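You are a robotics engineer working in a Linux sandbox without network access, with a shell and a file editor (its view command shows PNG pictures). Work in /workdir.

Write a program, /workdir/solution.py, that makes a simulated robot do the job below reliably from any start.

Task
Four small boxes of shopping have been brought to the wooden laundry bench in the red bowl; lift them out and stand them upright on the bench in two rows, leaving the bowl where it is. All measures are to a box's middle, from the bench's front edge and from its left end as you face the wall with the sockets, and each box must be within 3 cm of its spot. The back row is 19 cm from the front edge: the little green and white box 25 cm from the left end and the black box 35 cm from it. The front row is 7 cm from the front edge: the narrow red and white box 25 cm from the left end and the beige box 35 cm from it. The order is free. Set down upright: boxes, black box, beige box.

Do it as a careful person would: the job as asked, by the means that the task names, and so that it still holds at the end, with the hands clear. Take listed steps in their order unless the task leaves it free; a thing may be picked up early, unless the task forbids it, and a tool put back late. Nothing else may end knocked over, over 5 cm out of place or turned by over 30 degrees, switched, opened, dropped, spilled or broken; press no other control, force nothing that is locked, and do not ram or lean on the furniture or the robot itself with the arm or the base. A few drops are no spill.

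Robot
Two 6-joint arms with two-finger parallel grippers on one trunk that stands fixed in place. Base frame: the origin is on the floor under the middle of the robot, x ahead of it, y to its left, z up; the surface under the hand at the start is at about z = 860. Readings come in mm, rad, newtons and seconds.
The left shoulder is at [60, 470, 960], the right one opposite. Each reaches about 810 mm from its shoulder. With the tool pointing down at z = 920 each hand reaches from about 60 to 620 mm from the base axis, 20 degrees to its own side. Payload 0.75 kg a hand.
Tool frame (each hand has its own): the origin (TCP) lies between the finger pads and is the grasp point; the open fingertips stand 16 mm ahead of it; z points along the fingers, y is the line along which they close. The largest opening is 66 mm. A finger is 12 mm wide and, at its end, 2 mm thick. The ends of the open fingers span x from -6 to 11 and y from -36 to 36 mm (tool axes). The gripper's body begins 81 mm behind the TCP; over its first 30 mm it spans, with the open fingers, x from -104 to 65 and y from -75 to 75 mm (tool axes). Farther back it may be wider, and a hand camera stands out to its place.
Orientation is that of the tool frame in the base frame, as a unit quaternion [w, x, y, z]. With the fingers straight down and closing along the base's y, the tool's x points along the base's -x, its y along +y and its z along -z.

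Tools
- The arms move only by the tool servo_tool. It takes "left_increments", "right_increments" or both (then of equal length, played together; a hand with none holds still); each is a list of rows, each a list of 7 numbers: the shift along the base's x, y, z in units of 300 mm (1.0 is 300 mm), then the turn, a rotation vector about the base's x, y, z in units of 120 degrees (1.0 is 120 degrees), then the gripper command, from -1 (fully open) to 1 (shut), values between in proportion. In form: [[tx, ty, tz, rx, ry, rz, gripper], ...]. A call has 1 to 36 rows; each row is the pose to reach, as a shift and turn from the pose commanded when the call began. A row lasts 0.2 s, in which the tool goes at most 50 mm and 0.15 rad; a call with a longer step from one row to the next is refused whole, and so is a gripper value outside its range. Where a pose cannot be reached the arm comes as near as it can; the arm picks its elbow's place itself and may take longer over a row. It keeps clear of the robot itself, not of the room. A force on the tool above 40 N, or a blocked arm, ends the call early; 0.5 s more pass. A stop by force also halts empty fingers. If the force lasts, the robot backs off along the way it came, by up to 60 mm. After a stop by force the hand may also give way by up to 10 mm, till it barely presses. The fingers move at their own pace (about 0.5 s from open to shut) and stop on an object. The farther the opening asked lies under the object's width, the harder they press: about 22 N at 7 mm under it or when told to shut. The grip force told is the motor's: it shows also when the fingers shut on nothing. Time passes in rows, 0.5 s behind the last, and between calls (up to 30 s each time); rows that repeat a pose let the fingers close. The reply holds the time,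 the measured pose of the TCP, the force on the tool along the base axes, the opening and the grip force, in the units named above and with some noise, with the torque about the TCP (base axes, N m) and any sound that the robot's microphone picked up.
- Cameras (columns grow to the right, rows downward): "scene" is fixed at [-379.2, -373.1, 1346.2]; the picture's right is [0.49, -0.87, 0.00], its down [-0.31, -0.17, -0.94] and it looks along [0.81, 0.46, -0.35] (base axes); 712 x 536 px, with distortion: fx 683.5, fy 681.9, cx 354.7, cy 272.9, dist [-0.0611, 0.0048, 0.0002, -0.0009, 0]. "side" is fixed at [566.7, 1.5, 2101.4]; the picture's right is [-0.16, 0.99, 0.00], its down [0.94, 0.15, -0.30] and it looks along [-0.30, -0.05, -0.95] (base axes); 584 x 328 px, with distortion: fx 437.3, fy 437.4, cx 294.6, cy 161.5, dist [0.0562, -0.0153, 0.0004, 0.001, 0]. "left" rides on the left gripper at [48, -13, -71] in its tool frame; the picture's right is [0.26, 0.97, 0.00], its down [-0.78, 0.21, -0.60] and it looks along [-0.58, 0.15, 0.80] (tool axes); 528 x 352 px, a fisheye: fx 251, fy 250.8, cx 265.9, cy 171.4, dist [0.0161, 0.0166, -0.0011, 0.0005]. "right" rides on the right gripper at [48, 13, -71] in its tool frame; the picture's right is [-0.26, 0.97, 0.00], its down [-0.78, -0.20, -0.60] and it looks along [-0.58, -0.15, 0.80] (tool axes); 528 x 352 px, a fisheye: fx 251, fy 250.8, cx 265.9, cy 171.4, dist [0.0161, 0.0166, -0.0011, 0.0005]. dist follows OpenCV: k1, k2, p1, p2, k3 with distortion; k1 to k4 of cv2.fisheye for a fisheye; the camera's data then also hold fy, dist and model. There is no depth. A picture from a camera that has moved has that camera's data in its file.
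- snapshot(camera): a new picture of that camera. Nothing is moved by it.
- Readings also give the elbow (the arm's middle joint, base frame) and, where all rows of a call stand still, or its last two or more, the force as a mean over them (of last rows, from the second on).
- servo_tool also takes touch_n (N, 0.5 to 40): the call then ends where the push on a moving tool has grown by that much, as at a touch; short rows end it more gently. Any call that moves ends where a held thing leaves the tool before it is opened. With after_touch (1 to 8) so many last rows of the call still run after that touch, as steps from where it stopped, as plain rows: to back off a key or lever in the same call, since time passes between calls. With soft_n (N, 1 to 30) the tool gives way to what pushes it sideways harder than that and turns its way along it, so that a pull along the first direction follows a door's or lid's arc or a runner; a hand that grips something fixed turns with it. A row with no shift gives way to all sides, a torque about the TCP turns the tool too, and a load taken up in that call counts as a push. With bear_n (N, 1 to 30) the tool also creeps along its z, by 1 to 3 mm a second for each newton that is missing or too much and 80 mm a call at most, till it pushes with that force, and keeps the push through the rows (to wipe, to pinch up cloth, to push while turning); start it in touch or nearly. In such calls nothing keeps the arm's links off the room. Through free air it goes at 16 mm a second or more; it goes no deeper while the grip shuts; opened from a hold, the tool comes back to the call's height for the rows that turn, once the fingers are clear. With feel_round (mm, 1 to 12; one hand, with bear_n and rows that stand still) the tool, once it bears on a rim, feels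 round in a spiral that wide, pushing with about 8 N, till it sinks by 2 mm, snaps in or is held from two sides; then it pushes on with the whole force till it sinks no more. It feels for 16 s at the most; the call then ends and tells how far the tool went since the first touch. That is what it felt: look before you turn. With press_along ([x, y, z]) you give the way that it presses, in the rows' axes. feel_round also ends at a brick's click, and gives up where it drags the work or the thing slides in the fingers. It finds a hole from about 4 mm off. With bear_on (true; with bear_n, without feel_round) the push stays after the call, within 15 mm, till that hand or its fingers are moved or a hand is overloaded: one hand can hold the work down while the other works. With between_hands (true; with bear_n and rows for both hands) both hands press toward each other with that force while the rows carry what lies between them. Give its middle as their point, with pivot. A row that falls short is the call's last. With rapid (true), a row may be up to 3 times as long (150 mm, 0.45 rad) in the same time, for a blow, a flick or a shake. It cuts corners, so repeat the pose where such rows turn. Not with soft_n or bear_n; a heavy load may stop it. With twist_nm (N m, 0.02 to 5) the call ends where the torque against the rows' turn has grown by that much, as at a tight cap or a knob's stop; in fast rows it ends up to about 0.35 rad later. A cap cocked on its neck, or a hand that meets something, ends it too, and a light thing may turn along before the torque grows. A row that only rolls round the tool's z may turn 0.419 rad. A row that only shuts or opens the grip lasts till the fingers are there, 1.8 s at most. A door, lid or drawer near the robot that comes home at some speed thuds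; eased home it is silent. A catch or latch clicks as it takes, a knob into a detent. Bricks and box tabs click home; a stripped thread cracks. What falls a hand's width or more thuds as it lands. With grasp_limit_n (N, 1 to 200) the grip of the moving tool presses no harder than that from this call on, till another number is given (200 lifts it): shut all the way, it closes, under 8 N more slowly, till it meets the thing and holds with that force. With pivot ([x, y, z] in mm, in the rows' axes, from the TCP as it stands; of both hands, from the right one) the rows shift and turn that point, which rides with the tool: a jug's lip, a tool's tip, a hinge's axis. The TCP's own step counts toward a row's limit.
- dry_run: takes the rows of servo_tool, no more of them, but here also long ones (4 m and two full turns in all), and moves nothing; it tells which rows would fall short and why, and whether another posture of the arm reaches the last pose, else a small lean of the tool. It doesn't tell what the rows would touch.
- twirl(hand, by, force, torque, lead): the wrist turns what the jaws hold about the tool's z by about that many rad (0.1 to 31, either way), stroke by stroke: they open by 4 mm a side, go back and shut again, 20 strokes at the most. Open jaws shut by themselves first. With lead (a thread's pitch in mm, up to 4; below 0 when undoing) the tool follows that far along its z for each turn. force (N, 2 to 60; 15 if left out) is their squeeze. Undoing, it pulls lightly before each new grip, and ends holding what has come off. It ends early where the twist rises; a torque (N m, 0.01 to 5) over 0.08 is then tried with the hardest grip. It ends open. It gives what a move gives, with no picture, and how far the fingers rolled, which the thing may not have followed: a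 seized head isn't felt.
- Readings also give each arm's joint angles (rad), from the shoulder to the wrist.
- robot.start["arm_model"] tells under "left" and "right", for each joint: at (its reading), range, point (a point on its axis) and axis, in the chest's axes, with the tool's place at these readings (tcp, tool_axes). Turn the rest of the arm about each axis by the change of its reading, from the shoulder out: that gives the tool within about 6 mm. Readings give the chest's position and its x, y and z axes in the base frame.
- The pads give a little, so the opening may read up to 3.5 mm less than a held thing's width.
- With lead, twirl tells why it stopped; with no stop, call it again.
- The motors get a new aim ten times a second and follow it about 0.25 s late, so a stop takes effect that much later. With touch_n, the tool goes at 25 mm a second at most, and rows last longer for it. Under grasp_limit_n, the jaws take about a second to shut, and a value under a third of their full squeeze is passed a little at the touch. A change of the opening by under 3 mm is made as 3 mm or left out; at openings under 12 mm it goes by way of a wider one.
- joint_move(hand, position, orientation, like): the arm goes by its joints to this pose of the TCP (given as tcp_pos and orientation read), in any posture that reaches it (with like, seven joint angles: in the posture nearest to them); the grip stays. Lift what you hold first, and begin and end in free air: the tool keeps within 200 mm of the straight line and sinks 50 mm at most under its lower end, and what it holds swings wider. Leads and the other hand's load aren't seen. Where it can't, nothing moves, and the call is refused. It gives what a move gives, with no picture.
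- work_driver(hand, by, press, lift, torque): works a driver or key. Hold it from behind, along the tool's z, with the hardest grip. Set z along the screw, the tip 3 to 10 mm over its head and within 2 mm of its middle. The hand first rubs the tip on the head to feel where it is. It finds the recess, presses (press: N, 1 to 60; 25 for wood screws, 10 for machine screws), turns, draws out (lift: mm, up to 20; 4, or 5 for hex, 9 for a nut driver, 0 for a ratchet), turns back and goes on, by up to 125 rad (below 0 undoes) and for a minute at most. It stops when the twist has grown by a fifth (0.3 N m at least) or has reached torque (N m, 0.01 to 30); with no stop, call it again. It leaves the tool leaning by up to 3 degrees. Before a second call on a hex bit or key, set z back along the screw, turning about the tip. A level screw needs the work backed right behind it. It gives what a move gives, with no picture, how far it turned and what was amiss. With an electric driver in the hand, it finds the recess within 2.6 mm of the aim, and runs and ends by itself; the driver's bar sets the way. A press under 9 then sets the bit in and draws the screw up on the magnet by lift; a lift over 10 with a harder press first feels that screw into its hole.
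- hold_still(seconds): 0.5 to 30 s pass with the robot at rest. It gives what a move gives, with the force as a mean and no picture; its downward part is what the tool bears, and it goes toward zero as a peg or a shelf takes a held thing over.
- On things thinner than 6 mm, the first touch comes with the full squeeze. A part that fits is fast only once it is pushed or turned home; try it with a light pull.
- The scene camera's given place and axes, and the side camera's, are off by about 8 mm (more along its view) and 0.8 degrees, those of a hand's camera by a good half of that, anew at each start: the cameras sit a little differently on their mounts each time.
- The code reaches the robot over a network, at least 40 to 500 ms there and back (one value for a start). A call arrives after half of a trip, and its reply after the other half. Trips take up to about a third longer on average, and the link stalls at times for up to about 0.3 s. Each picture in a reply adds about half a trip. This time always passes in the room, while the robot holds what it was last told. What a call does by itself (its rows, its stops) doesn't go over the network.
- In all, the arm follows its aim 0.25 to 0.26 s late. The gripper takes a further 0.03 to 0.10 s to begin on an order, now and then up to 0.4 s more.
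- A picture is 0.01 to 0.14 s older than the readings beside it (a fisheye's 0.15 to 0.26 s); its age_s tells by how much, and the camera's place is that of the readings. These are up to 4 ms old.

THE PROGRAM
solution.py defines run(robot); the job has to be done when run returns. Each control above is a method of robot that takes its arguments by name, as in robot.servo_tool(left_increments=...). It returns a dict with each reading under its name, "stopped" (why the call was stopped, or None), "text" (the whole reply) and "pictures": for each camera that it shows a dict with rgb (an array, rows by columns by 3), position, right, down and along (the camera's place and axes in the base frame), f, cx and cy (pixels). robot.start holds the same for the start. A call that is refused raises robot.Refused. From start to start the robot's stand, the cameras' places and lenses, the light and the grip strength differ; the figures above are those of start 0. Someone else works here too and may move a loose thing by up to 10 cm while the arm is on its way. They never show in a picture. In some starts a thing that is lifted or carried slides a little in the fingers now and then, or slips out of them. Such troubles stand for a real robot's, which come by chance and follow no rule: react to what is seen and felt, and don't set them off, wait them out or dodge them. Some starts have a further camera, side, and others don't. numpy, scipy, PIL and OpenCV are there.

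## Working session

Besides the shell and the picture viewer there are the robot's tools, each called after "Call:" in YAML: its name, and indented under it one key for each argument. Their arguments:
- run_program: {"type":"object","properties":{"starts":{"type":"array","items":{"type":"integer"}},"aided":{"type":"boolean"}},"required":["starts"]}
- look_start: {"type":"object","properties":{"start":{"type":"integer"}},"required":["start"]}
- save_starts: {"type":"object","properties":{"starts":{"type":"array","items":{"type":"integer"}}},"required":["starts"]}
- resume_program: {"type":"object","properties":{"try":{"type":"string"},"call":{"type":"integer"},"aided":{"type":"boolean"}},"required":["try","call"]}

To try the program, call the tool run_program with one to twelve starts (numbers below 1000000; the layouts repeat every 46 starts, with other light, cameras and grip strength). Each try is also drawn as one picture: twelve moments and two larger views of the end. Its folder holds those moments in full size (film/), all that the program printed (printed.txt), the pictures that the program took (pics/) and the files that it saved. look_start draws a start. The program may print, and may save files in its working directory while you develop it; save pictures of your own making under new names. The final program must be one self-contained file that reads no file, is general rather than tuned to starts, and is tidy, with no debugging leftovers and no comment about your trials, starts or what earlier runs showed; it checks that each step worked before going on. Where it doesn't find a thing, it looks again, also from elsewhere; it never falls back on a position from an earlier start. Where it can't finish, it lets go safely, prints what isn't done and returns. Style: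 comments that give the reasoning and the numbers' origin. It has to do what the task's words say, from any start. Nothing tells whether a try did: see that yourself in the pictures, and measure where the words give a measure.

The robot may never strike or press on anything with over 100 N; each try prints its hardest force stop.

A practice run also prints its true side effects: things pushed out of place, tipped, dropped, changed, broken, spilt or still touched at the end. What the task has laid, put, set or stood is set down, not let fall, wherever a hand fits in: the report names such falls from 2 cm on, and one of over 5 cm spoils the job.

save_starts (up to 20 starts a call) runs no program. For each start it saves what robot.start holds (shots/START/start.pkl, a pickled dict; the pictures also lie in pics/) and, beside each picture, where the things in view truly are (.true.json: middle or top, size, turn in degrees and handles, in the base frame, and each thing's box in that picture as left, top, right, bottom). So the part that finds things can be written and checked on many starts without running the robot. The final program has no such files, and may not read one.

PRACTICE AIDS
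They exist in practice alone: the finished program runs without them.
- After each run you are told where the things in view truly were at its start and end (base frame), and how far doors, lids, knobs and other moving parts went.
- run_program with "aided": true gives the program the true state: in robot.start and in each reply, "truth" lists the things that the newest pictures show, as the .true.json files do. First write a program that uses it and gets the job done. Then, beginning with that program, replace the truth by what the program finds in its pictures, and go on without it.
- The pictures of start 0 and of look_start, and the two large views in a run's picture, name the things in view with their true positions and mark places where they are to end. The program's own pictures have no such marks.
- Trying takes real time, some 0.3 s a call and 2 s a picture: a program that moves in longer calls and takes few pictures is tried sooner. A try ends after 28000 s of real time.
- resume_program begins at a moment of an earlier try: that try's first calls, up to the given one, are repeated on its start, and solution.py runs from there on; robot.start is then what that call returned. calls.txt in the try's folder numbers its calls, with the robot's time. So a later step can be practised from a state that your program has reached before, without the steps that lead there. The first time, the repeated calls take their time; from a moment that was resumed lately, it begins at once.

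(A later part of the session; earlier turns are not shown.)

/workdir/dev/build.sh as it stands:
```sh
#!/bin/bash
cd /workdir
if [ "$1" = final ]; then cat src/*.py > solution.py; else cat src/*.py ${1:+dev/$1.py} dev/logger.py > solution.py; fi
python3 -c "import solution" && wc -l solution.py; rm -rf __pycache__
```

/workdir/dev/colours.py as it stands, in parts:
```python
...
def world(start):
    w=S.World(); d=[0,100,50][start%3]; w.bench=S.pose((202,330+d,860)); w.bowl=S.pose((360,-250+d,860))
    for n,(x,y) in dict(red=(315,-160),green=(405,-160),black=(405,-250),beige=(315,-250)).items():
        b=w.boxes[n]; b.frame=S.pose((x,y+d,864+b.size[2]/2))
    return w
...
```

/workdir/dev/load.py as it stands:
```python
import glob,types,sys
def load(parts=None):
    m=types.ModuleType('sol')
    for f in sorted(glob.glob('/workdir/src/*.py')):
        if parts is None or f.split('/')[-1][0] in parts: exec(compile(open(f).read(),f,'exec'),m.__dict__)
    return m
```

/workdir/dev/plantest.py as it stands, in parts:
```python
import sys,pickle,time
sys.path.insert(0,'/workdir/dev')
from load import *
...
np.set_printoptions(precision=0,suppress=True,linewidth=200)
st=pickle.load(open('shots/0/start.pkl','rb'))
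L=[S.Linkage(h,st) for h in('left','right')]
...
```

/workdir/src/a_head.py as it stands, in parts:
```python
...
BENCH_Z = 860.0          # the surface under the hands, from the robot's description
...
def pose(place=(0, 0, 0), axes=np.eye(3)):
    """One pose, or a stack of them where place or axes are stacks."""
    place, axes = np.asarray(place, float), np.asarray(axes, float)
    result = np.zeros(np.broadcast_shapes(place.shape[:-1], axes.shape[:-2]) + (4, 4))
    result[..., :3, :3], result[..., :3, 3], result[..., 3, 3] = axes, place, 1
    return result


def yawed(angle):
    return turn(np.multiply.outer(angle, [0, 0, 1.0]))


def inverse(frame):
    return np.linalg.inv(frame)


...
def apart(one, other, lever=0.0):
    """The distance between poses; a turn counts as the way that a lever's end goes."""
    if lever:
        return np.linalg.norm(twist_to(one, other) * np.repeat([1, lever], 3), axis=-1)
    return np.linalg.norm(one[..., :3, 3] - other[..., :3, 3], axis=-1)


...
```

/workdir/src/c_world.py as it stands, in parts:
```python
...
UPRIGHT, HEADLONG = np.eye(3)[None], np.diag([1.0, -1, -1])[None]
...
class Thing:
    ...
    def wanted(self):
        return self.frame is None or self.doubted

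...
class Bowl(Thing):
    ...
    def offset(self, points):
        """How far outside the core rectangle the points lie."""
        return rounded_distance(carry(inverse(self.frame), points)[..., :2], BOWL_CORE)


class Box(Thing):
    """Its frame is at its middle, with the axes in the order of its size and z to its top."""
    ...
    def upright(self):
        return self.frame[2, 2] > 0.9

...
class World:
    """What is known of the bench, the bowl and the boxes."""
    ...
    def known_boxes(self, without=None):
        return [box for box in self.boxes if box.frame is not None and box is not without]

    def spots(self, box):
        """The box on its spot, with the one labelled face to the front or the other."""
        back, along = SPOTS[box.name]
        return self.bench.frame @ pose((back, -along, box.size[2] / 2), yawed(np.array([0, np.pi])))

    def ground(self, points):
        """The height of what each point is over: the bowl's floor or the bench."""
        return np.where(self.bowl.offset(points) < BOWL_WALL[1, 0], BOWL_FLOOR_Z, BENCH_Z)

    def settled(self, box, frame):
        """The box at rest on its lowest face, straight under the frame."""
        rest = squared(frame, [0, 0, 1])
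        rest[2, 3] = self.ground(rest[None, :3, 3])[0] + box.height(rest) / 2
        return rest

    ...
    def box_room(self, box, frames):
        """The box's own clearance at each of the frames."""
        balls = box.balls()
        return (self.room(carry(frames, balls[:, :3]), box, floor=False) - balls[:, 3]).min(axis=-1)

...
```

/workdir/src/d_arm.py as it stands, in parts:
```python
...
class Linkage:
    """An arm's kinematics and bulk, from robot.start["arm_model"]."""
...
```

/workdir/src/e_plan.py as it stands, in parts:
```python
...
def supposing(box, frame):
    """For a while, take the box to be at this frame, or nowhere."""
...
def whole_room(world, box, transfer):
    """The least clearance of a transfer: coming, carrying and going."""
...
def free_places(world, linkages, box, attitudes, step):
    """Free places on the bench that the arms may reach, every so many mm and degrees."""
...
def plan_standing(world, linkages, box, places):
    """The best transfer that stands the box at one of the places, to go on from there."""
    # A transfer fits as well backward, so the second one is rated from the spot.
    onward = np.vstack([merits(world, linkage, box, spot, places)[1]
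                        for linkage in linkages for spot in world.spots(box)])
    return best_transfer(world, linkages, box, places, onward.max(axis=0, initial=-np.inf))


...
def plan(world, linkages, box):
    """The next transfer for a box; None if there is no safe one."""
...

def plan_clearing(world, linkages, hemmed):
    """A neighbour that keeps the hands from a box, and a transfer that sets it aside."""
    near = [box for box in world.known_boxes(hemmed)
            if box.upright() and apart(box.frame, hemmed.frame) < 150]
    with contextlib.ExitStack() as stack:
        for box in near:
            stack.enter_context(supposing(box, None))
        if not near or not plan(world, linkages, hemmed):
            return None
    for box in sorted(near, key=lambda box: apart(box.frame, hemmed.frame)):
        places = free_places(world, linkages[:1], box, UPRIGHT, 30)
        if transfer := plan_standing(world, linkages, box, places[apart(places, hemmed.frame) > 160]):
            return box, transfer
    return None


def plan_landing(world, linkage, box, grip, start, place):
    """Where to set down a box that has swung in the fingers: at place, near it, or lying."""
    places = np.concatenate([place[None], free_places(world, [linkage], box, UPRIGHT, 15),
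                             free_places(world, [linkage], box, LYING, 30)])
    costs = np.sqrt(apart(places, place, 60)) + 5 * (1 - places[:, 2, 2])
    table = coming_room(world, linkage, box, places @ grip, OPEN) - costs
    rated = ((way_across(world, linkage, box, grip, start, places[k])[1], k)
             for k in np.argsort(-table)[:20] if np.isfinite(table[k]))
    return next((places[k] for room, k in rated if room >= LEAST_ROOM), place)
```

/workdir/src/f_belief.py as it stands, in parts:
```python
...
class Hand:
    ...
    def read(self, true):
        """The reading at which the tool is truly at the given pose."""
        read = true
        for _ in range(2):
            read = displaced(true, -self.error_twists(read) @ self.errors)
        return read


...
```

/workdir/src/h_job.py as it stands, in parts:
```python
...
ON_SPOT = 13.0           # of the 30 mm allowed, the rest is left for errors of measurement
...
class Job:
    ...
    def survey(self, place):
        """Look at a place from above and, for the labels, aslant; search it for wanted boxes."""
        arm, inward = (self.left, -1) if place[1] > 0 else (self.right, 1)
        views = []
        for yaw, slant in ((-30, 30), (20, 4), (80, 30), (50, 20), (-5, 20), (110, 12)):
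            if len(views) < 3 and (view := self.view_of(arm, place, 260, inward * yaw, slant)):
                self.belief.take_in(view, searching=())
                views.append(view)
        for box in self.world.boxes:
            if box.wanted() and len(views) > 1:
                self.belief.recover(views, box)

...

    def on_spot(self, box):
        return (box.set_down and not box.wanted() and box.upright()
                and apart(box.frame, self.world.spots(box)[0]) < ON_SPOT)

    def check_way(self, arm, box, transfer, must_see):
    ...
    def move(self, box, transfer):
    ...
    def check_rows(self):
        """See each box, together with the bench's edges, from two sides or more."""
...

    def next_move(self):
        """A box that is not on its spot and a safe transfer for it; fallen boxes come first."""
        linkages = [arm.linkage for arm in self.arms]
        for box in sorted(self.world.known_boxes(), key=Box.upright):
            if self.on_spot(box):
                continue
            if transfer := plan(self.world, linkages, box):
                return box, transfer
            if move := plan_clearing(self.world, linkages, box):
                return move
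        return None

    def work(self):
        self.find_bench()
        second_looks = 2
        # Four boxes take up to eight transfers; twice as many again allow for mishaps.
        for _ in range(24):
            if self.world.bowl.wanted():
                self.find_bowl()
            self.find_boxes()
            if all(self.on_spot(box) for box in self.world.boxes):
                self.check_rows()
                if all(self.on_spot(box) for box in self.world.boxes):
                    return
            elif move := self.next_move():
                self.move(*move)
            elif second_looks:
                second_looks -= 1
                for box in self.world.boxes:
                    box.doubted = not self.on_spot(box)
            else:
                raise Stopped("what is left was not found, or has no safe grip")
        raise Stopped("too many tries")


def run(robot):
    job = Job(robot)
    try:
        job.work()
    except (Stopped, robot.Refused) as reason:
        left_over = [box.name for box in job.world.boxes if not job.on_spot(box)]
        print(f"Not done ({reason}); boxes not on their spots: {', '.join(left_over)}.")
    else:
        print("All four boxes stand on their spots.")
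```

```bash
cd /workdir && export OMP_NUM_THREADS=1; python3 - <<'E'
p='src/e_plan.py'; s=open(p).read()
a=s.index('def plan_clearing'); b=s.index('def plan_landing')
s=s[:a]+'''def plan_clearing(world, linkages, hemmed):
    """A box that is in the way of another, and a transfer that sets it aside at the left end."""
    others = [box for box in world.known_boxes(hemmed)
              if box.upright() and world.ground(box.frame[None, :3, 3])[0] == BENCH_Z]
    blocking = []
    with contextlib.ExitStack() as stack:
        for box in sorted(others, key=lambda box: apart(box.frame, hemmed.frame)):
            blocking.insert(0, box)
            stack.enter_context(supposing(box, None))
            if plan(world, linkages, hemmed):
                break
        else:
            return None
    for box in blocking:
        places = free_places(world, linkages[:1], box, UPRIGHT, 30)
        aside = (inverse(world.bench.frame) @ places)[:, 1, 3] > -130
        aside &= np.minimum(apart(places, hemmed.frame), apart(places, box.frame)) > 120
        if transfer := plan_standing(world, linkages, box, places[aside]):
            return box, transfer
    return None


def next_move(world, linkages, waiting):
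    """One of the waiting boxes, or one in its way, and a safe transfer for it."""
    # Fallen boxes need the most room, so they come first.
    for box in sorted(waiting, key=Box.upright):
        if transfer := plan(world, linkages, box):
            return box, transfer
        if move := plan_clearing(world, linkages, box):
            world.boxes.sort(key=lambda other: other is move[0])     # it goes back last
            return move
    return None


'''+s[b:]
open(p,'w').write(s)
p='src/h_job.py'; s=open(p).read()
a=s.index('    def next_move'); b=s.index('    def work')
s=s[:a]+s[b:]
s=s.replace("""            if all(self.on_spot(box) for box in self.world.boxes):
                self.check_rows()
                if all(self.on_spot(box) for box in self.world.boxes):
                    return
            elif move := self.next_move():""","""            waiting = [box for box in self.left_over() if not box.wanted()]
            if not self.left_over():
                self.check_rows()
                if not self.left_over():
                    return
            elif move := next_move(self.world, [arm.linkage for arm in self.arms], waiting):""")
s=s.replace("""                for box in self.world.boxes:
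                    box.doubted = not self.on_spot(box)
""","""                for box in waiting:
                    box.doubted = True
""")
s=s.replace("""    def on_spot(self, box):
        return (box.set_down and not box.wanted() and box.upright()
                and apart(box.frame, self.world.spots(box)[0]) < ON_SPOT)
""","""    def left_over(self):
        \"\"\"The boxes that are not known to have been stood on their spots.\"\"\"
        return [box for box in self.world.boxes
                if box.wanted() or not (box.set_down and box.upright())
                or apart(box.frame, self.world.spots(box)[0]) > ON_SPOT]
""")
s=s.replace("""        left_over = [box.name for box in job.world.boxes if not job.on_spot(box)]
        print(f"Not done ({reason}); boxes not on their spots: {', '.join(left_over)}.")""","""        print(f"Not done ({reason}). Not on its spot: {', '.join(map(str, job.left_over()))}.")""")
open(p,'w').write(s)
E
cat > dev/fullplan.py <<'E'
"""Planning-only run-through after a random fall: fullplan.py SEED N [bowl|bench]"""
import sys,pickle,time
sys.path.insert(0,'/workdir/dev')
from load import *
import numpy as np
S=load('abcde')
np.set_printoptions(precision=0,suppress=True,linewidth=200)
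st=pickle.load(open('shots/0/start.pkl','rb'))
L=[S.Linkage(h,st) for h in('left','right')]
names=['black','red','green','beige']
for trial in range(int(sys.argv[1]),int(sys.argv[2])):
    rng=np.random.default_rng(trial); inb=trial%2==0
    d=rng.choice([0,50,100]); k=rng.integers(4)
    w=S.World(); w.bench.frame=S.pose((201,330+d,860)); w.bowl.frame=S.pose((360,-250+d,860)); B={b.name:b for b in w.boxes}
    for n,(x,y) in dict(red=(315,-160),green=(405,-160),black=(405,-250),beige=(315,-250)).items():
        b=B[n]; b.frame=S.pose((x,y+d,864+b.size[2]/2)) if names.index(n)>=k else w.spots(b)[0]
    b=B[names[k]]; home=b.frame[:3,3].copy()
    while True:
        att=[*S.LYING,S.HEADLONG[0],np.eye(3)][rng.choice(6,p=[.16,.16,.16,.16,.06,.3])]
        if b.name in('black','beige') and abs(att[2,0])>.5: continue
        xy=home[:2]+rng.normal(0,35 if abs(att[2,2])<.5 else 18,2) if inb else (rng.uniform(240,450),rng.uniform(-100,130)+d)
        b.frame=w.settled(b,S.pose((*xy,0),S.yawed(rng.uniform(-4,4))@att)); off=w.bowl.offset(b.frame[None,:3,3])[0]
        if w.box_room(b,b.frame[None])[0]>0 and (off<45 if inb else off>80): break
    o=f"{trial} d{d} {b.name} {b.frame[:2,3]} up{b.frame[2,:3]} top {np.degrees(np.arctan2(b.frame[1,2],b.frame[0,2])):.0f} {'bowl' if inb else 'bench'} gap {w.box_room(b,b.frame[None])[0]:.0f}:"
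    t=time.time()
    for j in range(14):
        waiting=[x for x in w.boxes if not(x.upright() and S.apart(x.frame,w.spots(x)[0])<1)]
        if not waiting or (b not in waiting and not any(w.ground(x.frame[None,:3,3])[0]==860 for x in waiting) and 'beige' in [x.name for x in waiting]): o+=' DONE'; break
        m=S.next_move(w,L,waiting)
        if not m: o+=' NONE'; break
        x,tr=m; o+=f" {x.name[:2]}{tr.linkage.side[0]}{S.whole_room(w,x,tr):.0f}{'^' if tr.place[2,2]>.9 else '_'}"; x.frame=tr.place
    print(o,'%.0fs'%(time.time()-t),flush=True)
E
(timeout 560 python3 dev/fullplan.py 0 10 > /tmp/f1.txt 2>&1 &) ; timeout 560 python3 dev/fullplan.py 10 20 > /tmp/f2.txt 2>&1; sleep 3; cat /tmp/f1.txt /tmp/f2.txt
```

```text
0 d100 green [361. -86.] up[-1. -0. -0.] top 166 bowl gap 11: rel22^ grr9_ grl13^ grl22^ ber22^ bel22^ rel22^ DONE 119s
1 d50 green [304.  54.] up[0. 0. 1.] top 0 bench gap 25: grl6^ grl22^ DONE 8s
2 d100 red [317. -76.] up[ 0.  0. -1.] top 0 bowl gap 7: rer6_ rel22^ DONE 33s
3 d100 black [408. 134.] up[ 0.  1. -0.] top 84 bench gap 47: bll12^ DONE 1s
4 d100 beige [ 373. -127.] up[-0. -1.  0.] top 139 bowl gap 51: rel22^ ber18_ bel22^ rel22^ DONE 49s
5 d100 beige [425.  15.] up[0. 1. 0.] top -8 bench gap 8: NONE 18s
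6 d50 green [ 408. -129.] up[0. 0. 1.] top 0 bowl gap 20: grr13^ grl13^ DONE 8s
7 d100 green [304.  64.] up[1. 0. 0.] top 68 bench gap 26: bll22^ grl14_ grl13^ grl22^ ber14^ bel20^ bll22^ DONE 72s
8 d100 red [291. -66.] up[0. 0. 1.] top 0 bowl gap 5: rer18^ rel22^ DONE 35s
9 d50 beige [447. 153.] up[0. 0. 1.] top 0 bench gap 18: bel11^ DONE 4s
10 d100 beige [ 288. -141.] up[0. 1. 0.] top -84 bowl gap 44: ber6^ bel8^ DONE 9s
11 d0 black [255. -70.] up[0. 0. 1.] top 0 bench gap 1: rer22^ grr22^ grl22^ NONE 200s
12 d50 red [ 310. -123.] up[0. 0. 1.] top 0 bowl gap 6: rer6^ rel22^ DONE 57s
13 d100 beige [326. 119.] up[0. 0. 1.] top 0 bench gap 12: NONE 3s
14 d0 beige [ 262. -256.] up[0. 0. 1.] top 0 bowl gap 13: ber9^ bel20^ DONE 6s
15 d100 green [404. 194.] up[0. 0. 1.] top 0 bench gap 51: grl22^ DONE 1s
16 d50 green [ 424. -123.] up[-1.  0.  0.] top -144 bowl gap 1: ber15^ rel22^ bel22^ grr12_ grl13^ grl22^ rel22^ bel20^ DONE 191s
17 d100 beige [337. 130.] up[-0.  1.  0.] top -112 bench gap 9: NONE 8s
18 d100 red [327. -80.] up[0. 0. 1.] top 0 bowl gap 1: rer7^ rel22^ DONE 35s
19 d50 red [376. 161.] up[ 1. -0.  0.] top -27 bench gap 46: rel22_ rel22^ DONE 29s
```

```bash
cd /workdir && export OMP_NUM_THREADS=1; python3 - <<'E'
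p='src/e_plan.py'; s=open(p).read()
a=s.index('def plan_clearing'); b=s.index('def next_move')
s=s[:a]+'''def plan_clearing(world, linkages, hemmed):
    """A box that is in the way of another, and a transfer that sets it aside at the left end."""
    def aside(frames):
        return (inverse(world.bench.frame) @ frames)[..., 1, 3] > -150

    others = [box for box in world.known_boxes(hemmed) if box.upright() and not aside(box.frame)
              and world.ground(box.frame[None, :3, 3])[0] == BENCH_Z]
    with contextlib.ExitStack() as stack:
        for box in others:
            stack.enter_context(supposing(box, None))
        if not others or not plan(world, linkages, hemmed):
            return None
    for box in sorted(others, key=lambda box: apart(box.frame, hemmed.frame)):
        places = free_places(world, linkages[:1], box, UPRIGHT, 30)
        places = places[aside(places) & (apart(places, hemmed.frame) > 120)]
        if transfer := plan_standing(world, linkages, box, places):
            return box, transfer
    return None


'''+s[b:]
open(p,'w').write(s)
E
(for k in 13 17 0 7; do python3 dev/fullplan.py $k $((k+1)); done > /tmp/f1.txt 2>&1 &) ; timeout 500 python3 dev/fullplan.py 20 30 > /tmp/f2.txt 2>&1; sleep 3; cat /tmp/f1.txt /tmp/f2.txt
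```

```text
13 d100 beige [326. 119.] up[0. 0. 1.] top 0 bench gap 12: rel22^ grl22^ rel12^ rel22^ grl9^ grl9^ rel12^ rel22^ grl22^ grl22^ rel12^ rel22^ grl22^ grl22^ 299s
17 d100 beige [337. 130.] up[-0.  1.  0.] top -112 bench gap 9: bll12^ bel10_ bel12^ bel16^ bll22^ DONE 25s
0 d100 green [361. -86.] up[-1. -0. -0.] top 166 bowl gap 11: bll22^ rel22^ grr9_ grl11^ ber22^ bel22^ bll22^ rel22^ DONE 124s
20 d100 red [318. -71.] up[0. 0. 1.] top 0 bowl gap 4: rer7^ rel22^ DONE 36s
21 d0 beige [321. -53.] up[ 0. -1.  0.] top -61 bench gap 12: bll22^ rel22^ bel13_ bel21^ bel22^ bll22^ rel22^ DONE 59s
22 d100 red [307. -70.] up[ 0.  0. -1.] top 0 bowl gap 10: rer6_ rel22^ rel22^ DONE 65s
23 d0 green [267. -74.] up[ 0.  0. -1.] top 0 bench gap 22: bll22^ rel22^ grl13_ grl22_ grl19^ grl22^ ber22^ bll22^ rel22^ DONE 169s
```

```bash
cd /workdir && dev/build.sh
```

```text
1640 solution.py
```

Call:
run_program:
  starts: [106,107,108,109,110,111,112,113,114,115,116,117]

```text
start 106: the program ran to its end; ended at 678 s after 258 calls; force stops 0; side effects: none; picture: runs/012_start106/film.png
truly, at the start (base frame, mm): laces box middle [315.0, -110.0, 924.0], turned -90.0 degrees; laundry bench top [441.0, -520.0, 860.0], turned -90.0 degrees; floss box middle [405.0, -110.0, 899.0], turned -90.0 degrees; black dye box middle [405.0, -200.0, 914.0], turned -90.0 degrees; plasters box middle [315.0, -200.0, 914.0], turned -90.0 degrees; washing up bowl middle [360.0, -200.0, 935.0], turned 0.0 degrees; comb middle [520.0, 20.0, 862.0], turned -90.0 degrees; rechargeable battery middle [580.0, -350.0, 885.0], turned -90.0 degrees; folded glasses middle [570.0, 240.0, 881.0], turned -90.0 degrees; rechargeable battery middle [565.0, -390.0,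 885.0], turned -90.0 degrees; wristwatch middle [620.0, 70.0, 865.0], turned -90.0 degrees; rechargeable battery middle [580.0, -430.0, 885.0], turned -90.0 degrees
truly, at the end (base frame, mm): laces box middle [271.0, 128.0, 920.0], turned -90.0 degrees; laundry bench top [441.0, -520.0, 860.0], turned -90.0 degrees; floss box middle [388.0, 128.0, 895.0], turned -89.0 degrees; black dye box middle [390.0, 28.0, 910.0], turned -89.0 degrees; plasters box middle [271.0, 32.0, 910.0], turned -90.0 degrees; washing up bowl middle [360.0, -200.0, 935.0], turned 0.0 degrees; rechargeable battery middle [565.0, -390.0, 885.0], turned -90.0 degrees; comb middle [520.0, 20.0, 862.0], turned -90.0 degrees; rechargeable battery middle [580.0, -430.0, 885.0], turned -90.0 degrees; rechargeable battery middle [580.0, -350.0, 885.0], turned -90.0 degrees; folded glasses middle [570.0, 240.0, 881.0], turned -90.0 degrees; handkerchief middle [554.0, -565.0, 861.0], its own corners [[469.0, -476.0, 862.0], [465.0, -639.0, 862.0], [629.0, -649.0, 861.0], [634.0, -484.0, 862.0]], 100% lying open; wristwatch middle [620.0, 70.0, 865.0], turned -90.0 degrees; electric toothbrush head middle [676.0, -625.0, 1065.0], turned to -0.0 degrees (shut 0.0, open 360.0)
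truly, parts that move: bathroom door handle turns from 0 (shut) to 40 (open) degrees: -0 at the start, -0 to -0 on the way, -0 at the end; bathroom door turns from 0 (shut) to 100 (open) degrees: 92 at the start, 92 to 92 on the way, 92 at the end; ultraviolet steriliser start button slides from 0 (shut) to 3 (open) mm: -0 at the start, -0 to -0 on the way, -0 at the end; battery charger contact lid turns from 0 (shut) to 160 (open) degrees: -0 at the start, -0 to -0 on the way, -0 at the end; door latch bolt slides from 0 (shut) to 9 (open) mm: -0 at the start, -0 to -0 on the way, -0 at the end; electric toothbrush head turns from 0 (shut) to 360 (open) degrees: -0 at the start, -0 to -0 on the way, -0 at the end; ultrasonic cleaner start button slides from 0 (shut) to 3 (open) mm: -0 at the start, -0 to -0 on the way, -0 at the end; laundry bench left top drawer slides from 0 (shut) to 390 (open) mm: 0 at the start, 0 to 0 on the way, 0 at the end
Trying again: a box slipped out of the right hand.
All four boxes stand on their spots.

start 107: the program ran to its end; ended at 329 s after 147 calls; force stops 0; side effects: none; picture: runs/012_start107/film.png
truly, at the start (base frame, mm): laces box middle [315.0, -160.0, 924.0], turned -90.0 degrees; laundry bench top [441.0, -570.0, 860.0], turned -90.0 degrees; floss box middle [405.0, -160.0, 899.0], turned -90.0 degrees; black dye box middle [405.0, -250.0, 914.0], turned -90.0 degrees; plasters box middle [315.0, -250.0, 914.0], turned -90.0 degrees; washing up bowl middle [360.0, -250.0, 935.0], turned 0.0 degrees; mouth guard middle [530.0, -220.0, 865.0], turned -90.0 degrees; comb middle [520.0, -30.0, 862.0], turned -90.0 degrees; rechargeable battery middle [580.0, -400.0, 885.0], turned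 -90.0 degrees; rechargeable battery middle [565.0, -440.0, 885.0], turned -90.0 degrees; toothbrush middle [620.0, -242.0, 869.0], turned -180.0 degrees; folded glasses middle [570.0, 190.0, 881.0], turned -90.0 degrees; rechargeable battery middle [580.0, -480.0, 885.0], turned -90.0 degrees; wristwatch middle [620.0, 20.0, 865.0], turned -90.0 degrees; ultraviolet steriliser start button middle [707.0, -240.0, 900.0], slid to -0.0 (shut 0.0, open 3.0); battery charger contact lid middle [755.0, -420.0, 930.0], turned to -0.0 degrees (shut 0.0, open 160.0)
truly, at the end (base frame, mm): laces box middle [271.0, 74.0, 920.0], turned 180.0 degrees; laundry bench top [441.0, -570.0, 860.0], turned -90.0 degrees; floss box middle [394.0, 79.0, 895.0], turned 90.0 degrees; black dye box middle [391.0, -28.0, 910.0], turned -91.0 degrees; plasters box middle [273.0, -21.0, 910.0], turned -90.0 degrees; washing up bowl middle [360.0, -250.0, 935.0], turned 0.0 degrees; rechargeable battery middle [565.0, -440.0, 885.0], turned -90.0 degrees; rechargeable battery middle [580.0, -400.0, 885.0], turned -90.0 degrees; rechargeable battery middle [580.0, -480.0, 885.0], turned -90.0 degrees; comb middle [520.0, -30.0, 862.0], turned -90.0 degrees; mouth guard middle [530.0, -220.0, 865.0], turned -90.0 degrees; folded glasses middle [570.0, 190.0, 881.0], turned -90.0 degrees; handkerchief middle [554.0, -615.0, 861.0], its own corners [[469.0, -526.0, 862.0], [465.0, -689.0, 862.0], [629.0, -699.0, 861.0], [634.0, -534.0, 862.0]], 100% lying open; toothbrush middle [620.0, -242.0, 869.0], turned -180.0 degrees; wristwatch middle [620.0, 20.0, 865.0], turned -90.0 degrees; electric toothbrush head middle [676.0, -675.0, 1065.0], turned to -0.0 degrees (shut 0.0, open 360.0)
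truly, parts that move: ultraviolet steriliser start button slides from 0 (shut) to 3 (open) mm: -0 at the start, -0 to -0 on the way, -0 at the end; battery charger contact lid turns from 0 (shut) to 160 (open) degrees: -0 at the start, -0 to -0 on the way, -0 at the end; bathroom door handle turns from 0 (shut) to 40 (open) degrees: -0 at the start, -0 to -0 on the way, -0 at the end; electric toothbrush head turns from 0 (shut) to 360 (open) degrees: -0 at the start, -0 to -0 on the way, -0 at the end; bathroom door turns from 0 (shut) to 100 (open) degrees: 92 at the start, 92 to 92 on the way, 92 at the end; ultrasonic cleaner start button slides from 0 (shut) to 3 (open) mm: -0 at the start, -0 to -0 on the way, -0 at the end; laundry bench left top drawer slides from 0 (shut) to 390 (open) mm: 0 at the start, 0 to 0 on the way, 0 at the end; ultraviolet steriliser lid turns from 0 (shut) to 100 (open) degrees: -0 at the start, -0 to -0 on the way, -0 at the end
All four boxes stand on their spots.

start 108: the program ran to its end; ended at 502 s after 223 calls; force stops 0; side effects: none; picture: runs/012_start108/film.png
truly, at the start (base frame, mm): laces box middle [315.0, -60.0, 924.0], turned -90.0 degrees; laundry bench top [441.0, -470.0, 860.0], turned -90.0 degrees; floss box middle [405.0, -60.0, 899.0], turned -90.0 degrees; black dye box middle [405.0, -150.0, 914.0], turned -90.0 degrees; plasters box middle [315.0, -150.0, 914.0], turned -90.0 degrees; washing up bowl middle [360.0, -150.0, 935.0], turned 0.0 degrees; comb middle [520.0, 70.0, 862.0], turned -90.0 degrees; folded glasses middle [570.0, 290.0, 881.0], turned -90.0 degrees; toothbrush middle [620.0, -142.0, 869.0], turned -180.0 degrees; rechargeable battery middle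 [580.0, -300.0, 885.0], turned -90.0 degrees; rechargeable battery middle [565.0, -340.0, 885.0], turned -90.0 degrees; wristwatch middle [620.0, 120.0, 865.0], turned -90.0 degrees
truly, at the end (base frame, mm): laces box middle [271.0, 181.0, 920.0], turned -90.0 degrees; laundry bench top [441.0, -470.0, 860.0], turned -90.0 degrees; floss box middle [392.0, 179.0, 895.0], turned 90.0 degrees; black dye box middle [393.0, 80.0, 910.0], turned -90.0 degrees; plasters box middle [274.0, 78.0, 910.0], turned -90.0 degrees; washing up bowl middle [360.0, -150.0, 935.0], turned 0.0 degrees; comb middle [520.0, 70.0, 862.0], turned -90.0 degrees; rechargeable battery middle [565.0, -340.0, 885.0], turned -90.0 degrees; rechargeable battery middle [580.0, -380.0, 885.0], turned -90.0 degrees; handkerchief middle [554.0, -515.0, 861.0], its own corners [[469.0, -426.0, 862.0], [465.0, -589.0, 862.0], [629.0, -599.0, 861.0], [634.0, -434.0, 862.0]], 100% lying open; folded glasses middle [570.0, 290.0, 881.0], turned -90.0 degrees; rechargeable battery middle [580.0, -300.0, 885.0], turned -90.0 degrees; wristwatch middle [620.0, 120.0, 865.0], turned -90.0 degrees; electric toothbrush head middle [676.0, -575.0, 1065.0], turned to -0.0 degrees (shut 0.0, open 360.0); electric toothbrush middle [685.0, -575.0, 965.0], turned -90.0 degrees; ultrasonic cleaner start button middle [712.0, 200.0, 915.0], slid to -0.0 (shut 0.0, open 3.0)
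truly, parts that move: electric toothbrush head turns from 0 (shut) to 360 (open) degrees: -0 at the start, -0 to -0 on the way, -0 at the end; laundry bench left top drawer slides from 0 (shut) to 390 (open) mm: 0 at the start, 0 to 0 on the way, 0 at the end; bathroom door handle turns from 0 (shut) to 40 (open) degrees: -0 at the start, -0 to -0 on the way, -0 at the end; bathroom door turns from 0 (shut) to 100 (open) degrees: 92 at the start, 92 to 92 on the way, 92 at the end; ultraviolet steriliser start button slides from 0 (shut) to 3 (open) mm: -0 at the start, -0 to -0 on the way, -0 at the end; battery charger contact lid turns from 0 (shut) to 160 (open) degrees: -0 at the start, -0 to -0 on the way, -0 at the end; door latch bolt slides from 0 (shut) to 9 (open) mm: -0 at the start, -0 to -0 on the way, -0 at the end; ultrasonic cleaner start button slides from 0 (shut) to 3 (open) mm: -0 at the start, -0 to -0 on the way, -0 at the end
All four boxes stand on their spots.

start 109: the program ran to its end; ended at 438 s after 174 calls; force stops 0; side effects: none; picture: runs/012_start109/film.png
truly, at the start (base frame, mm): laces box middle [315.0, -110.0, 924.0], turned -90.0 degrees; laundry bench top [441.0, -520.0, 860.0], turned -90.0 degrees; floss box middle [405.0, -110.0, 899.0], turned -90.0 degrees; black dye box middle [405.0, -200.0, 914.0], turned -90.0 degrees; plasters box middle [315.0, -200.0, 914.0], turned -90.0 degrees; washing up bowl middle [360.0, -200.0, 935.0], turned 0.0 degrees; comb middle [520.0, 20.0, 862.0], turned -90.0 degrees; rechargeable battery middle [580.0, -350.0, 885.0], turned -90.0 degrees; toothbrush middle [620.0, -193.0, 869.0], turned 180.0 degrees; rechargeable battery middle [565.0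, -390.0, 885.0], turned -90.0 degrees; folded glasses middle [570.0, 240.0, 881.0], turned -90.0 degrees; wristwatch middle [620.0, 70.0, 865.0], turned -90.0 degrees; rechargeable battery middle [580.0, -430.0, 885.0], turned -90.0 degrees; laundry bench left top drawer middle [399.0, 75.0, 659.0], slid to 0.0 (shut 0.0, open 390.0); ultraviolet steriliser start button middle [707.0, -190.0, 900.0], slid to -0.0 (shut 0.0, open 3.0)
truly, at the end (base frame, mm): laces box middle [271.0, 127.0, 920.0], turned -91.0 degrees; laundry bench top [441.0, -520.0, 860.0], turned -90.0 degrees; floss box middle [391.0, 128.0, 895.0], turned 91.0 degrees; black dye box middle [391.0, 30.0, 910.0], turned -90.0 degrees; plasters box middle [274.0, 31.0, 910.0], turned -90.0 degrees; washing up bowl middle [360.0, -200.0, 935.0], turned 0.0 degrees; rechargeable battery middle [565.0, -390.0, 885.0], turned -90.0 degrees; rechargeable battery middle [580.0, -430.0, 885.0], turned -90.0 degrees; rechargeable battery middle [580.0, -350.0, 885.0], turned -90.0 degrees; comb middle [520.0, 20.0, 862.0], turned -90.0 degrees; handkerchief middle [554.0, -565.0, 861.0], its own corners [[469.0, -476.0, 862.0], [465.0, -639.0, 862.0], [629.0, -649.0, 861.0], [634.0, -484.0, 862.0]], 100% lying open; folded glasses middle [570.0, 240.0, 881.0], turned -90.0 degrees; electric toothbrush head middle [675.0, -625.0, 1065.0], turned to -0.0 degrees (shut 0.0, open 360.0); wristwatch middle [620.0, 70.0, 865.0], turned -90.0 degrees; toothbrush middle [620.0, -193.0, 869.0], turned 180.0 degrees
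truly, parts that move: laundry bench left top drawer slides from 0 (shut) to 390 (open) mm: 0 at the start, 0 to 0 on the way, 0 at the end; ultraviolet steriliser start button slides from 0 (shut) to 3 (open) mm: -0 at the start, -0 to -0 on the way, -0 at the end; bathroom door handle turns from 0 (shut) to 40 (open) degrees: -0 at the start, -0 to -0 on the way, -0 at the end; bathroom door turns from 0 (shut) to 100 (open) degrees: 92 at the start, 92 to 92 on the way, 92 at the end; ultraviolet steriliser lid turns from 0 (shut) to 100 (open) degrees: -0 at the start, -0 to -0 on the way, -0 at the end; battery charger contact lid turns from 0 (shut) to 160 (open) degrees: -0 at the start, -0 to -0 on the way, -0 at the end; electric toothbrush head turns from 0 (shut) to 360 (open) degrees: -0 at the start, -0 to -0 on the way, -0 at the end; ultrasonic cleaner start button slides from 0 (shut) to 3 (open) mm: -0 at the start, -0 to -0 on the way, -0 at the end
All four boxes stand on their spots.

start 110: the program ran to its end; ended at 522 s after 199 calls; force stops 0; side effects: none; picture: runs/012_start110/film.png
truly, at the start (base frame, mm): laces box middle [315.0, -160.0, 924.0], turned -90.0 degrees; laundry bench top [441.0, -570.0, 860.0], turned -90.0 degrees; floss box middle [405.0, -160.0, 899.0], turned -90.0 degrees; black dye box middle [405.0, -250.0, 914.0], turned -90.0 degrees; plasters box middle [315.0, -250.0, 914.0], turned -90.0 degrees; washing up bowl middle [360.0, -250.0, 935.0], turned 0.0 degrees; comb middle [520.0, -30.0, 862.0], turned -90.0 degrees; rechargeable battery middle [580.0, -400.0, 885.0], turned -90.0 degrees; toothbrush middle [620.0, -242.0, 869.0], turned -180.0 degrees; folded glasses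 middle [570.0, 190.0, 881.0], turned -90.0 degrees; rechargeable battery middle [565.0, -440.0, 885.0], turned -90.0 degrees; wristwatch middle [620.0, 20.0, 865.0], turned -90.0 degrees; rechargeable battery middle [580.0, -480.0, 885.0], turned -90.0 degrees; ultraviolet steriliser start button middle [707.0, -240.0, 900.0], slid to -0.0 (shut 0.0, open 3.0); laundry bench left top drawer middle [399.0, 25.0, 659.0], slid to 0.0 (shut 0.0, open 390.0)
truly, at the end (base frame, mm): laces box middle [270.0, 79.0, 920.0], turned -180.0 degrees; laundry bench top [441.0, -570.0, 860.0], turned -90.0 degrees; floss box middle [392.0, 76.0, 895.0], turned 90.0 degrees; black dye box middle [390.0, -21.0, 910.0], turned -90.0 degrees; plasters box middle [269.0, -20.0, 910.0], turned -90.0 degrees; washing up bowl middle [360.0, -250.0, 935.0], turned 0.0 degrees; rechargeable battery middle [565.0, -440.0, 885.0], turned -90.0 degrees; rechargeable battery middle [580.0, -400.0, 885.0], turned -90.0 degrees; rechargeable battery middle [580.0, -480.0, 885.0], turned -90.0 degrees; comb middle [520.0, -30.0, 862.0], turned -90.0 degrees; handkerchief middle [554.0, -615.0, 861.0], its own corners [[469.0, -526.0, 862.0], [465.0, -689.0, 862.0], [629.0, -699.0, 861.0], [634.0, -534.0, 862.0]], 100% lying open; folded glasses middle [570.0, 190.0, 881.0], turned -90.0 degrees; toothbrush middle [620.0, -242.0, 869.0], turned -180.0 degrees; electric toothbrush head middle [676.0, -675.0, 1065.0], turned to -0.0 degrees (shut 0.0, open 360.0); wristwatch middle [620.0, 20.0, 865.0], turned -90.0 degrees
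truly, parts that move: ultraviolet steriliser start button slides from 0 (shut) to 3 (open) mm: -0 at the start, -0 to -0 on the way, -0 at the end; laundry bench left top drawer slides from 0 (shut) to 390 (open) mm: 0 at the start, 0 to 0 on the way, 0 at the end; electric toothbrush head turns from 0 (shut) to 360 (open) degrees: -0 at the start, -0 to -0 on the way, -0 at the end; bathroom door handle turns from 0 (shut) to 40 (open) degrees: -0 at the start, -0 to -0 on the way, -0 at the end; door latch bolt slides from 0 (shut) to 9 (open) mm: -0 at the start, -0 to -0 on the way, -0 at the end; bathroom door turns from 0 (shut) to 100 (open) degrees: 92 at the start, 92 to 92 on the way, 92 at the end; ultrasonic cleaner start button slides from 0 (shut) to 3 (open) mm: -0 at the start, -0 to -0 on the way, -0 at the end; ultraviolet steriliser lid turns from 0 (shut) to 100 (open) degrees: -0 at the start, -0 to -0 on the way, -0 at the end
All four boxes stand on their spots.

start 111: the program ran to its end; ended at 556 s after 224 calls; force stops 0; side effects: none; picture: runs/012_start111/film.png
truly, at the start (base frame, mm): laces box middle [315.0, -60.0, 924.0], turned -90.0 degrees; floss box middle [405.0, -60.0, 899.0], turned -90.0 degrees; black dye box middle [405.0, -150.0, 914.0], turned -90.0 degrees; plasters box middle [315.0, -150.0, 914.0], turned -90.0 degrees; washing up bowl middle [360.0, -150.0, 935.0], turned 0.0 degrees; comb middle [520.0, 70.0, 862.0], turned -90.0 degrees; folded glasses middle [570.0, 290.0, 881.0], turned -90.0 degrees; wristwatch middle [620.0, 120.0, 865.0], turned -90.0 degrees; toothbrush middle [620.0, -143.0, 869.0], turned 180.0 degrees; rechargeable battery middle [580.0, -300.0,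 885.0], turned -90.0 degrees; ultrasonic cleaner start button middle [712.0, 200.0, 915.0], slid to -0.0 (shut 0.0, open 3.0); rechargeable battery middle [565.0, -340.0, 885.0], turned -90.0 degrees; sponge middle [643.0, 371.0, 876.0]
truly, at the end (base frame, mm): laces box middle [271.0, 178.0, 920.0], turned -90.0 degrees; laundry bench top [441.0, -470.0, 860.0], turned -90.0 degrees; floss box middle [391.0, 176.0, 895.0], turned 90.0 degrees; black dye box middle [391.0, 78.0, 910.0], turned -90.0 degrees; plasters box middle [272.0, 77.0, 910.0], turned -90.0 degrees; washing up bowl middle [360.0, -150.0, 935.0], turned 0.0 degrees; comb middle [520.0, 70.0, 862.0], turned -90.0 degrees; rechargeable battery middle [565.0, -340.0, 885.0], turned -90.0 degrees; rechargeable battery middle [580.0, -380.0, 885.0], turned -90.0 degrees; handkerchief middle [554.0, -515.0, 861.0], its own corners [[469.0, -426.0, 862.0], [465.0, -589.0, 862.0], [629.0, -599.0, 861.0], [634.0, -434.0, 862.0]], 100% lying open; folded glasses middle [570.0, 290.0, 881.0], turned -90.0 degrees; rechargeable battery middle [580.0, -300.0, 885.0], turned -90.0 degrees; wristwatch middle [620.0, 120.0, 865.0], turned -90.0 degrees; electric toothbrush head middle [675.0, -575.0, 1065.0], turned to -0.0 degrees (shut 0.0, open 360.0); electric toothbrush middle [685.0, -575.0, 965.0], turned -90.0 degrees; ultrasonic cleaner start button middle [712.0, 200.0, 915.0], slid to -0.0 (shut 0.0, open 3.0)
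truly, parts that move: ultrasonic cleaner start button slides from 0 (shut) to 3 (open) mm: -0 at the start, -0 to -0 on the way, -0 at the end; bathroom door handle turns from 0 (shut) to 40 (open) degrees: -0 at the start, -0 to -0 on the way, -0 at the end; bathroom door turns from 0 (shut) to 100 (open) degrees: 92 at the start, 92 to 92 on the way, 92 at the end; ultraviolet steriliser start button slides from 0 (shut) to 3 (open) mm: -0 at the start, -0 to -0 on the way, -0 at the end; battery charger contact lid turns from 0 (shut) to 160 (open) degrees: -0 at the start, -0 to -0 on the way, -0 at the end; electric toothbrush head turns from 0 (shut) to 360 (open) degrees: -0 at the start, -0 to -0 on the way, -0 at the end; laundry bench left top drawer slides from 0 (shut) to 390 (open) mm: 0 at the start, 0 to 0 on the way, 0 at the end; door latch bolt slides from 0 (shut) to 9 (open) mm: -0 at the start, -0 to -0 on the way, -0 at the end
All four boxes stand on their spots.

start 112: the program ran to its end; ended at 578 s after 218 calls; force stops 0; side effects: none; picture: runs/012_start112/film.png
truly, at the start (base frame, mm): laces box middle [315.0, -110.0, 924.0], turned -90.0 degrees; laundry bench top [441.0, -520.0, 860.0], turned -90.0 degrees; floss box middle [405.0, -110.0, 899.0], turned -90.0 degrees; black dye box middle [405.0, -200.0, 914.0], turned -90.0 degrees; plasters box middle [315.0, -200.0, 914.0], turned -90.0 degrees; washing up bowl middle [360.0, -200.0, 935.0], turned 0.0 degrees; comb middle [520.0, 20.0, 862.0], turned -90.0 degrees; mouth guard middle [529.0, -170.0, 865.0], turned -90.0 degrees; folded glasses middle [570.0, 240.0, 881.0], turned -90.0 degrees; rechargeable battery middle [580.0, -350.0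, 885.0], turned -90.0 degrees; rechargeable battery middle [565.0, -390.0, 885.0], turned -90.0 degrees; wristwatch middle [620.0, 70.0, 865.0], turned -90.0 degrees; toothbrush middle [620.0, -193.0, 869.0], turned 180.0 degrees; rechargeable battery middle [580.0, -430.0, 885.0], turned -90.0 degrees
truly, at the end (base frame, mm): laces box middle [272.0, 134.0, 920.0], turned 180.0 degrees; laundry bench top [441.0, -520.0, 860.0], turned -90.0 degrees; floss box middle [392.0, 130.0, 895.0], turned 91.0 degrees; black dye box middle [393.0, 30.0, 910.0], turned -91.0 degrees; plasters box middle [269.0, 31.0, 910.0], turned -90.0 degrees; washing up bowl middle [360.0, -200.0, 935.0], turned 0.0 degrees; rechargeable battery middle [565.0, -390.0, 885.0], turned -90.0 degrees; comb middle [520.0, 20.0, 862.0], turned -90.0 degrees; rechargeable battery middle [580.0, -430.0, 885.0], turned -90.0 degrees; rechargeable battery middle [580.0, -350.0, 885.0], turned -90.0 degrees; folded glasses middle [570.0, 240.0, 881.0], turned -90.0 degrees; handkerchief middle [554.0, -565.0, 861.0], its own corners [[469.0, -476.0, 862.0], [465.0, -639.0, 862.0], [629.0, -649.0, 861.0], [634.0, -484.0, 862.0]], 100% lying open; wristwatch middle [620.0, 70.0, 865.0], turned -90.0 degrees; mouth guard middle [529.0, -170.0, 865.0], turned -90.0 degrees; electric toothbrush head middle [675.0, -625.0, 1065.0], turned to -0.0 degrees (shut 0.0, open 360.0)
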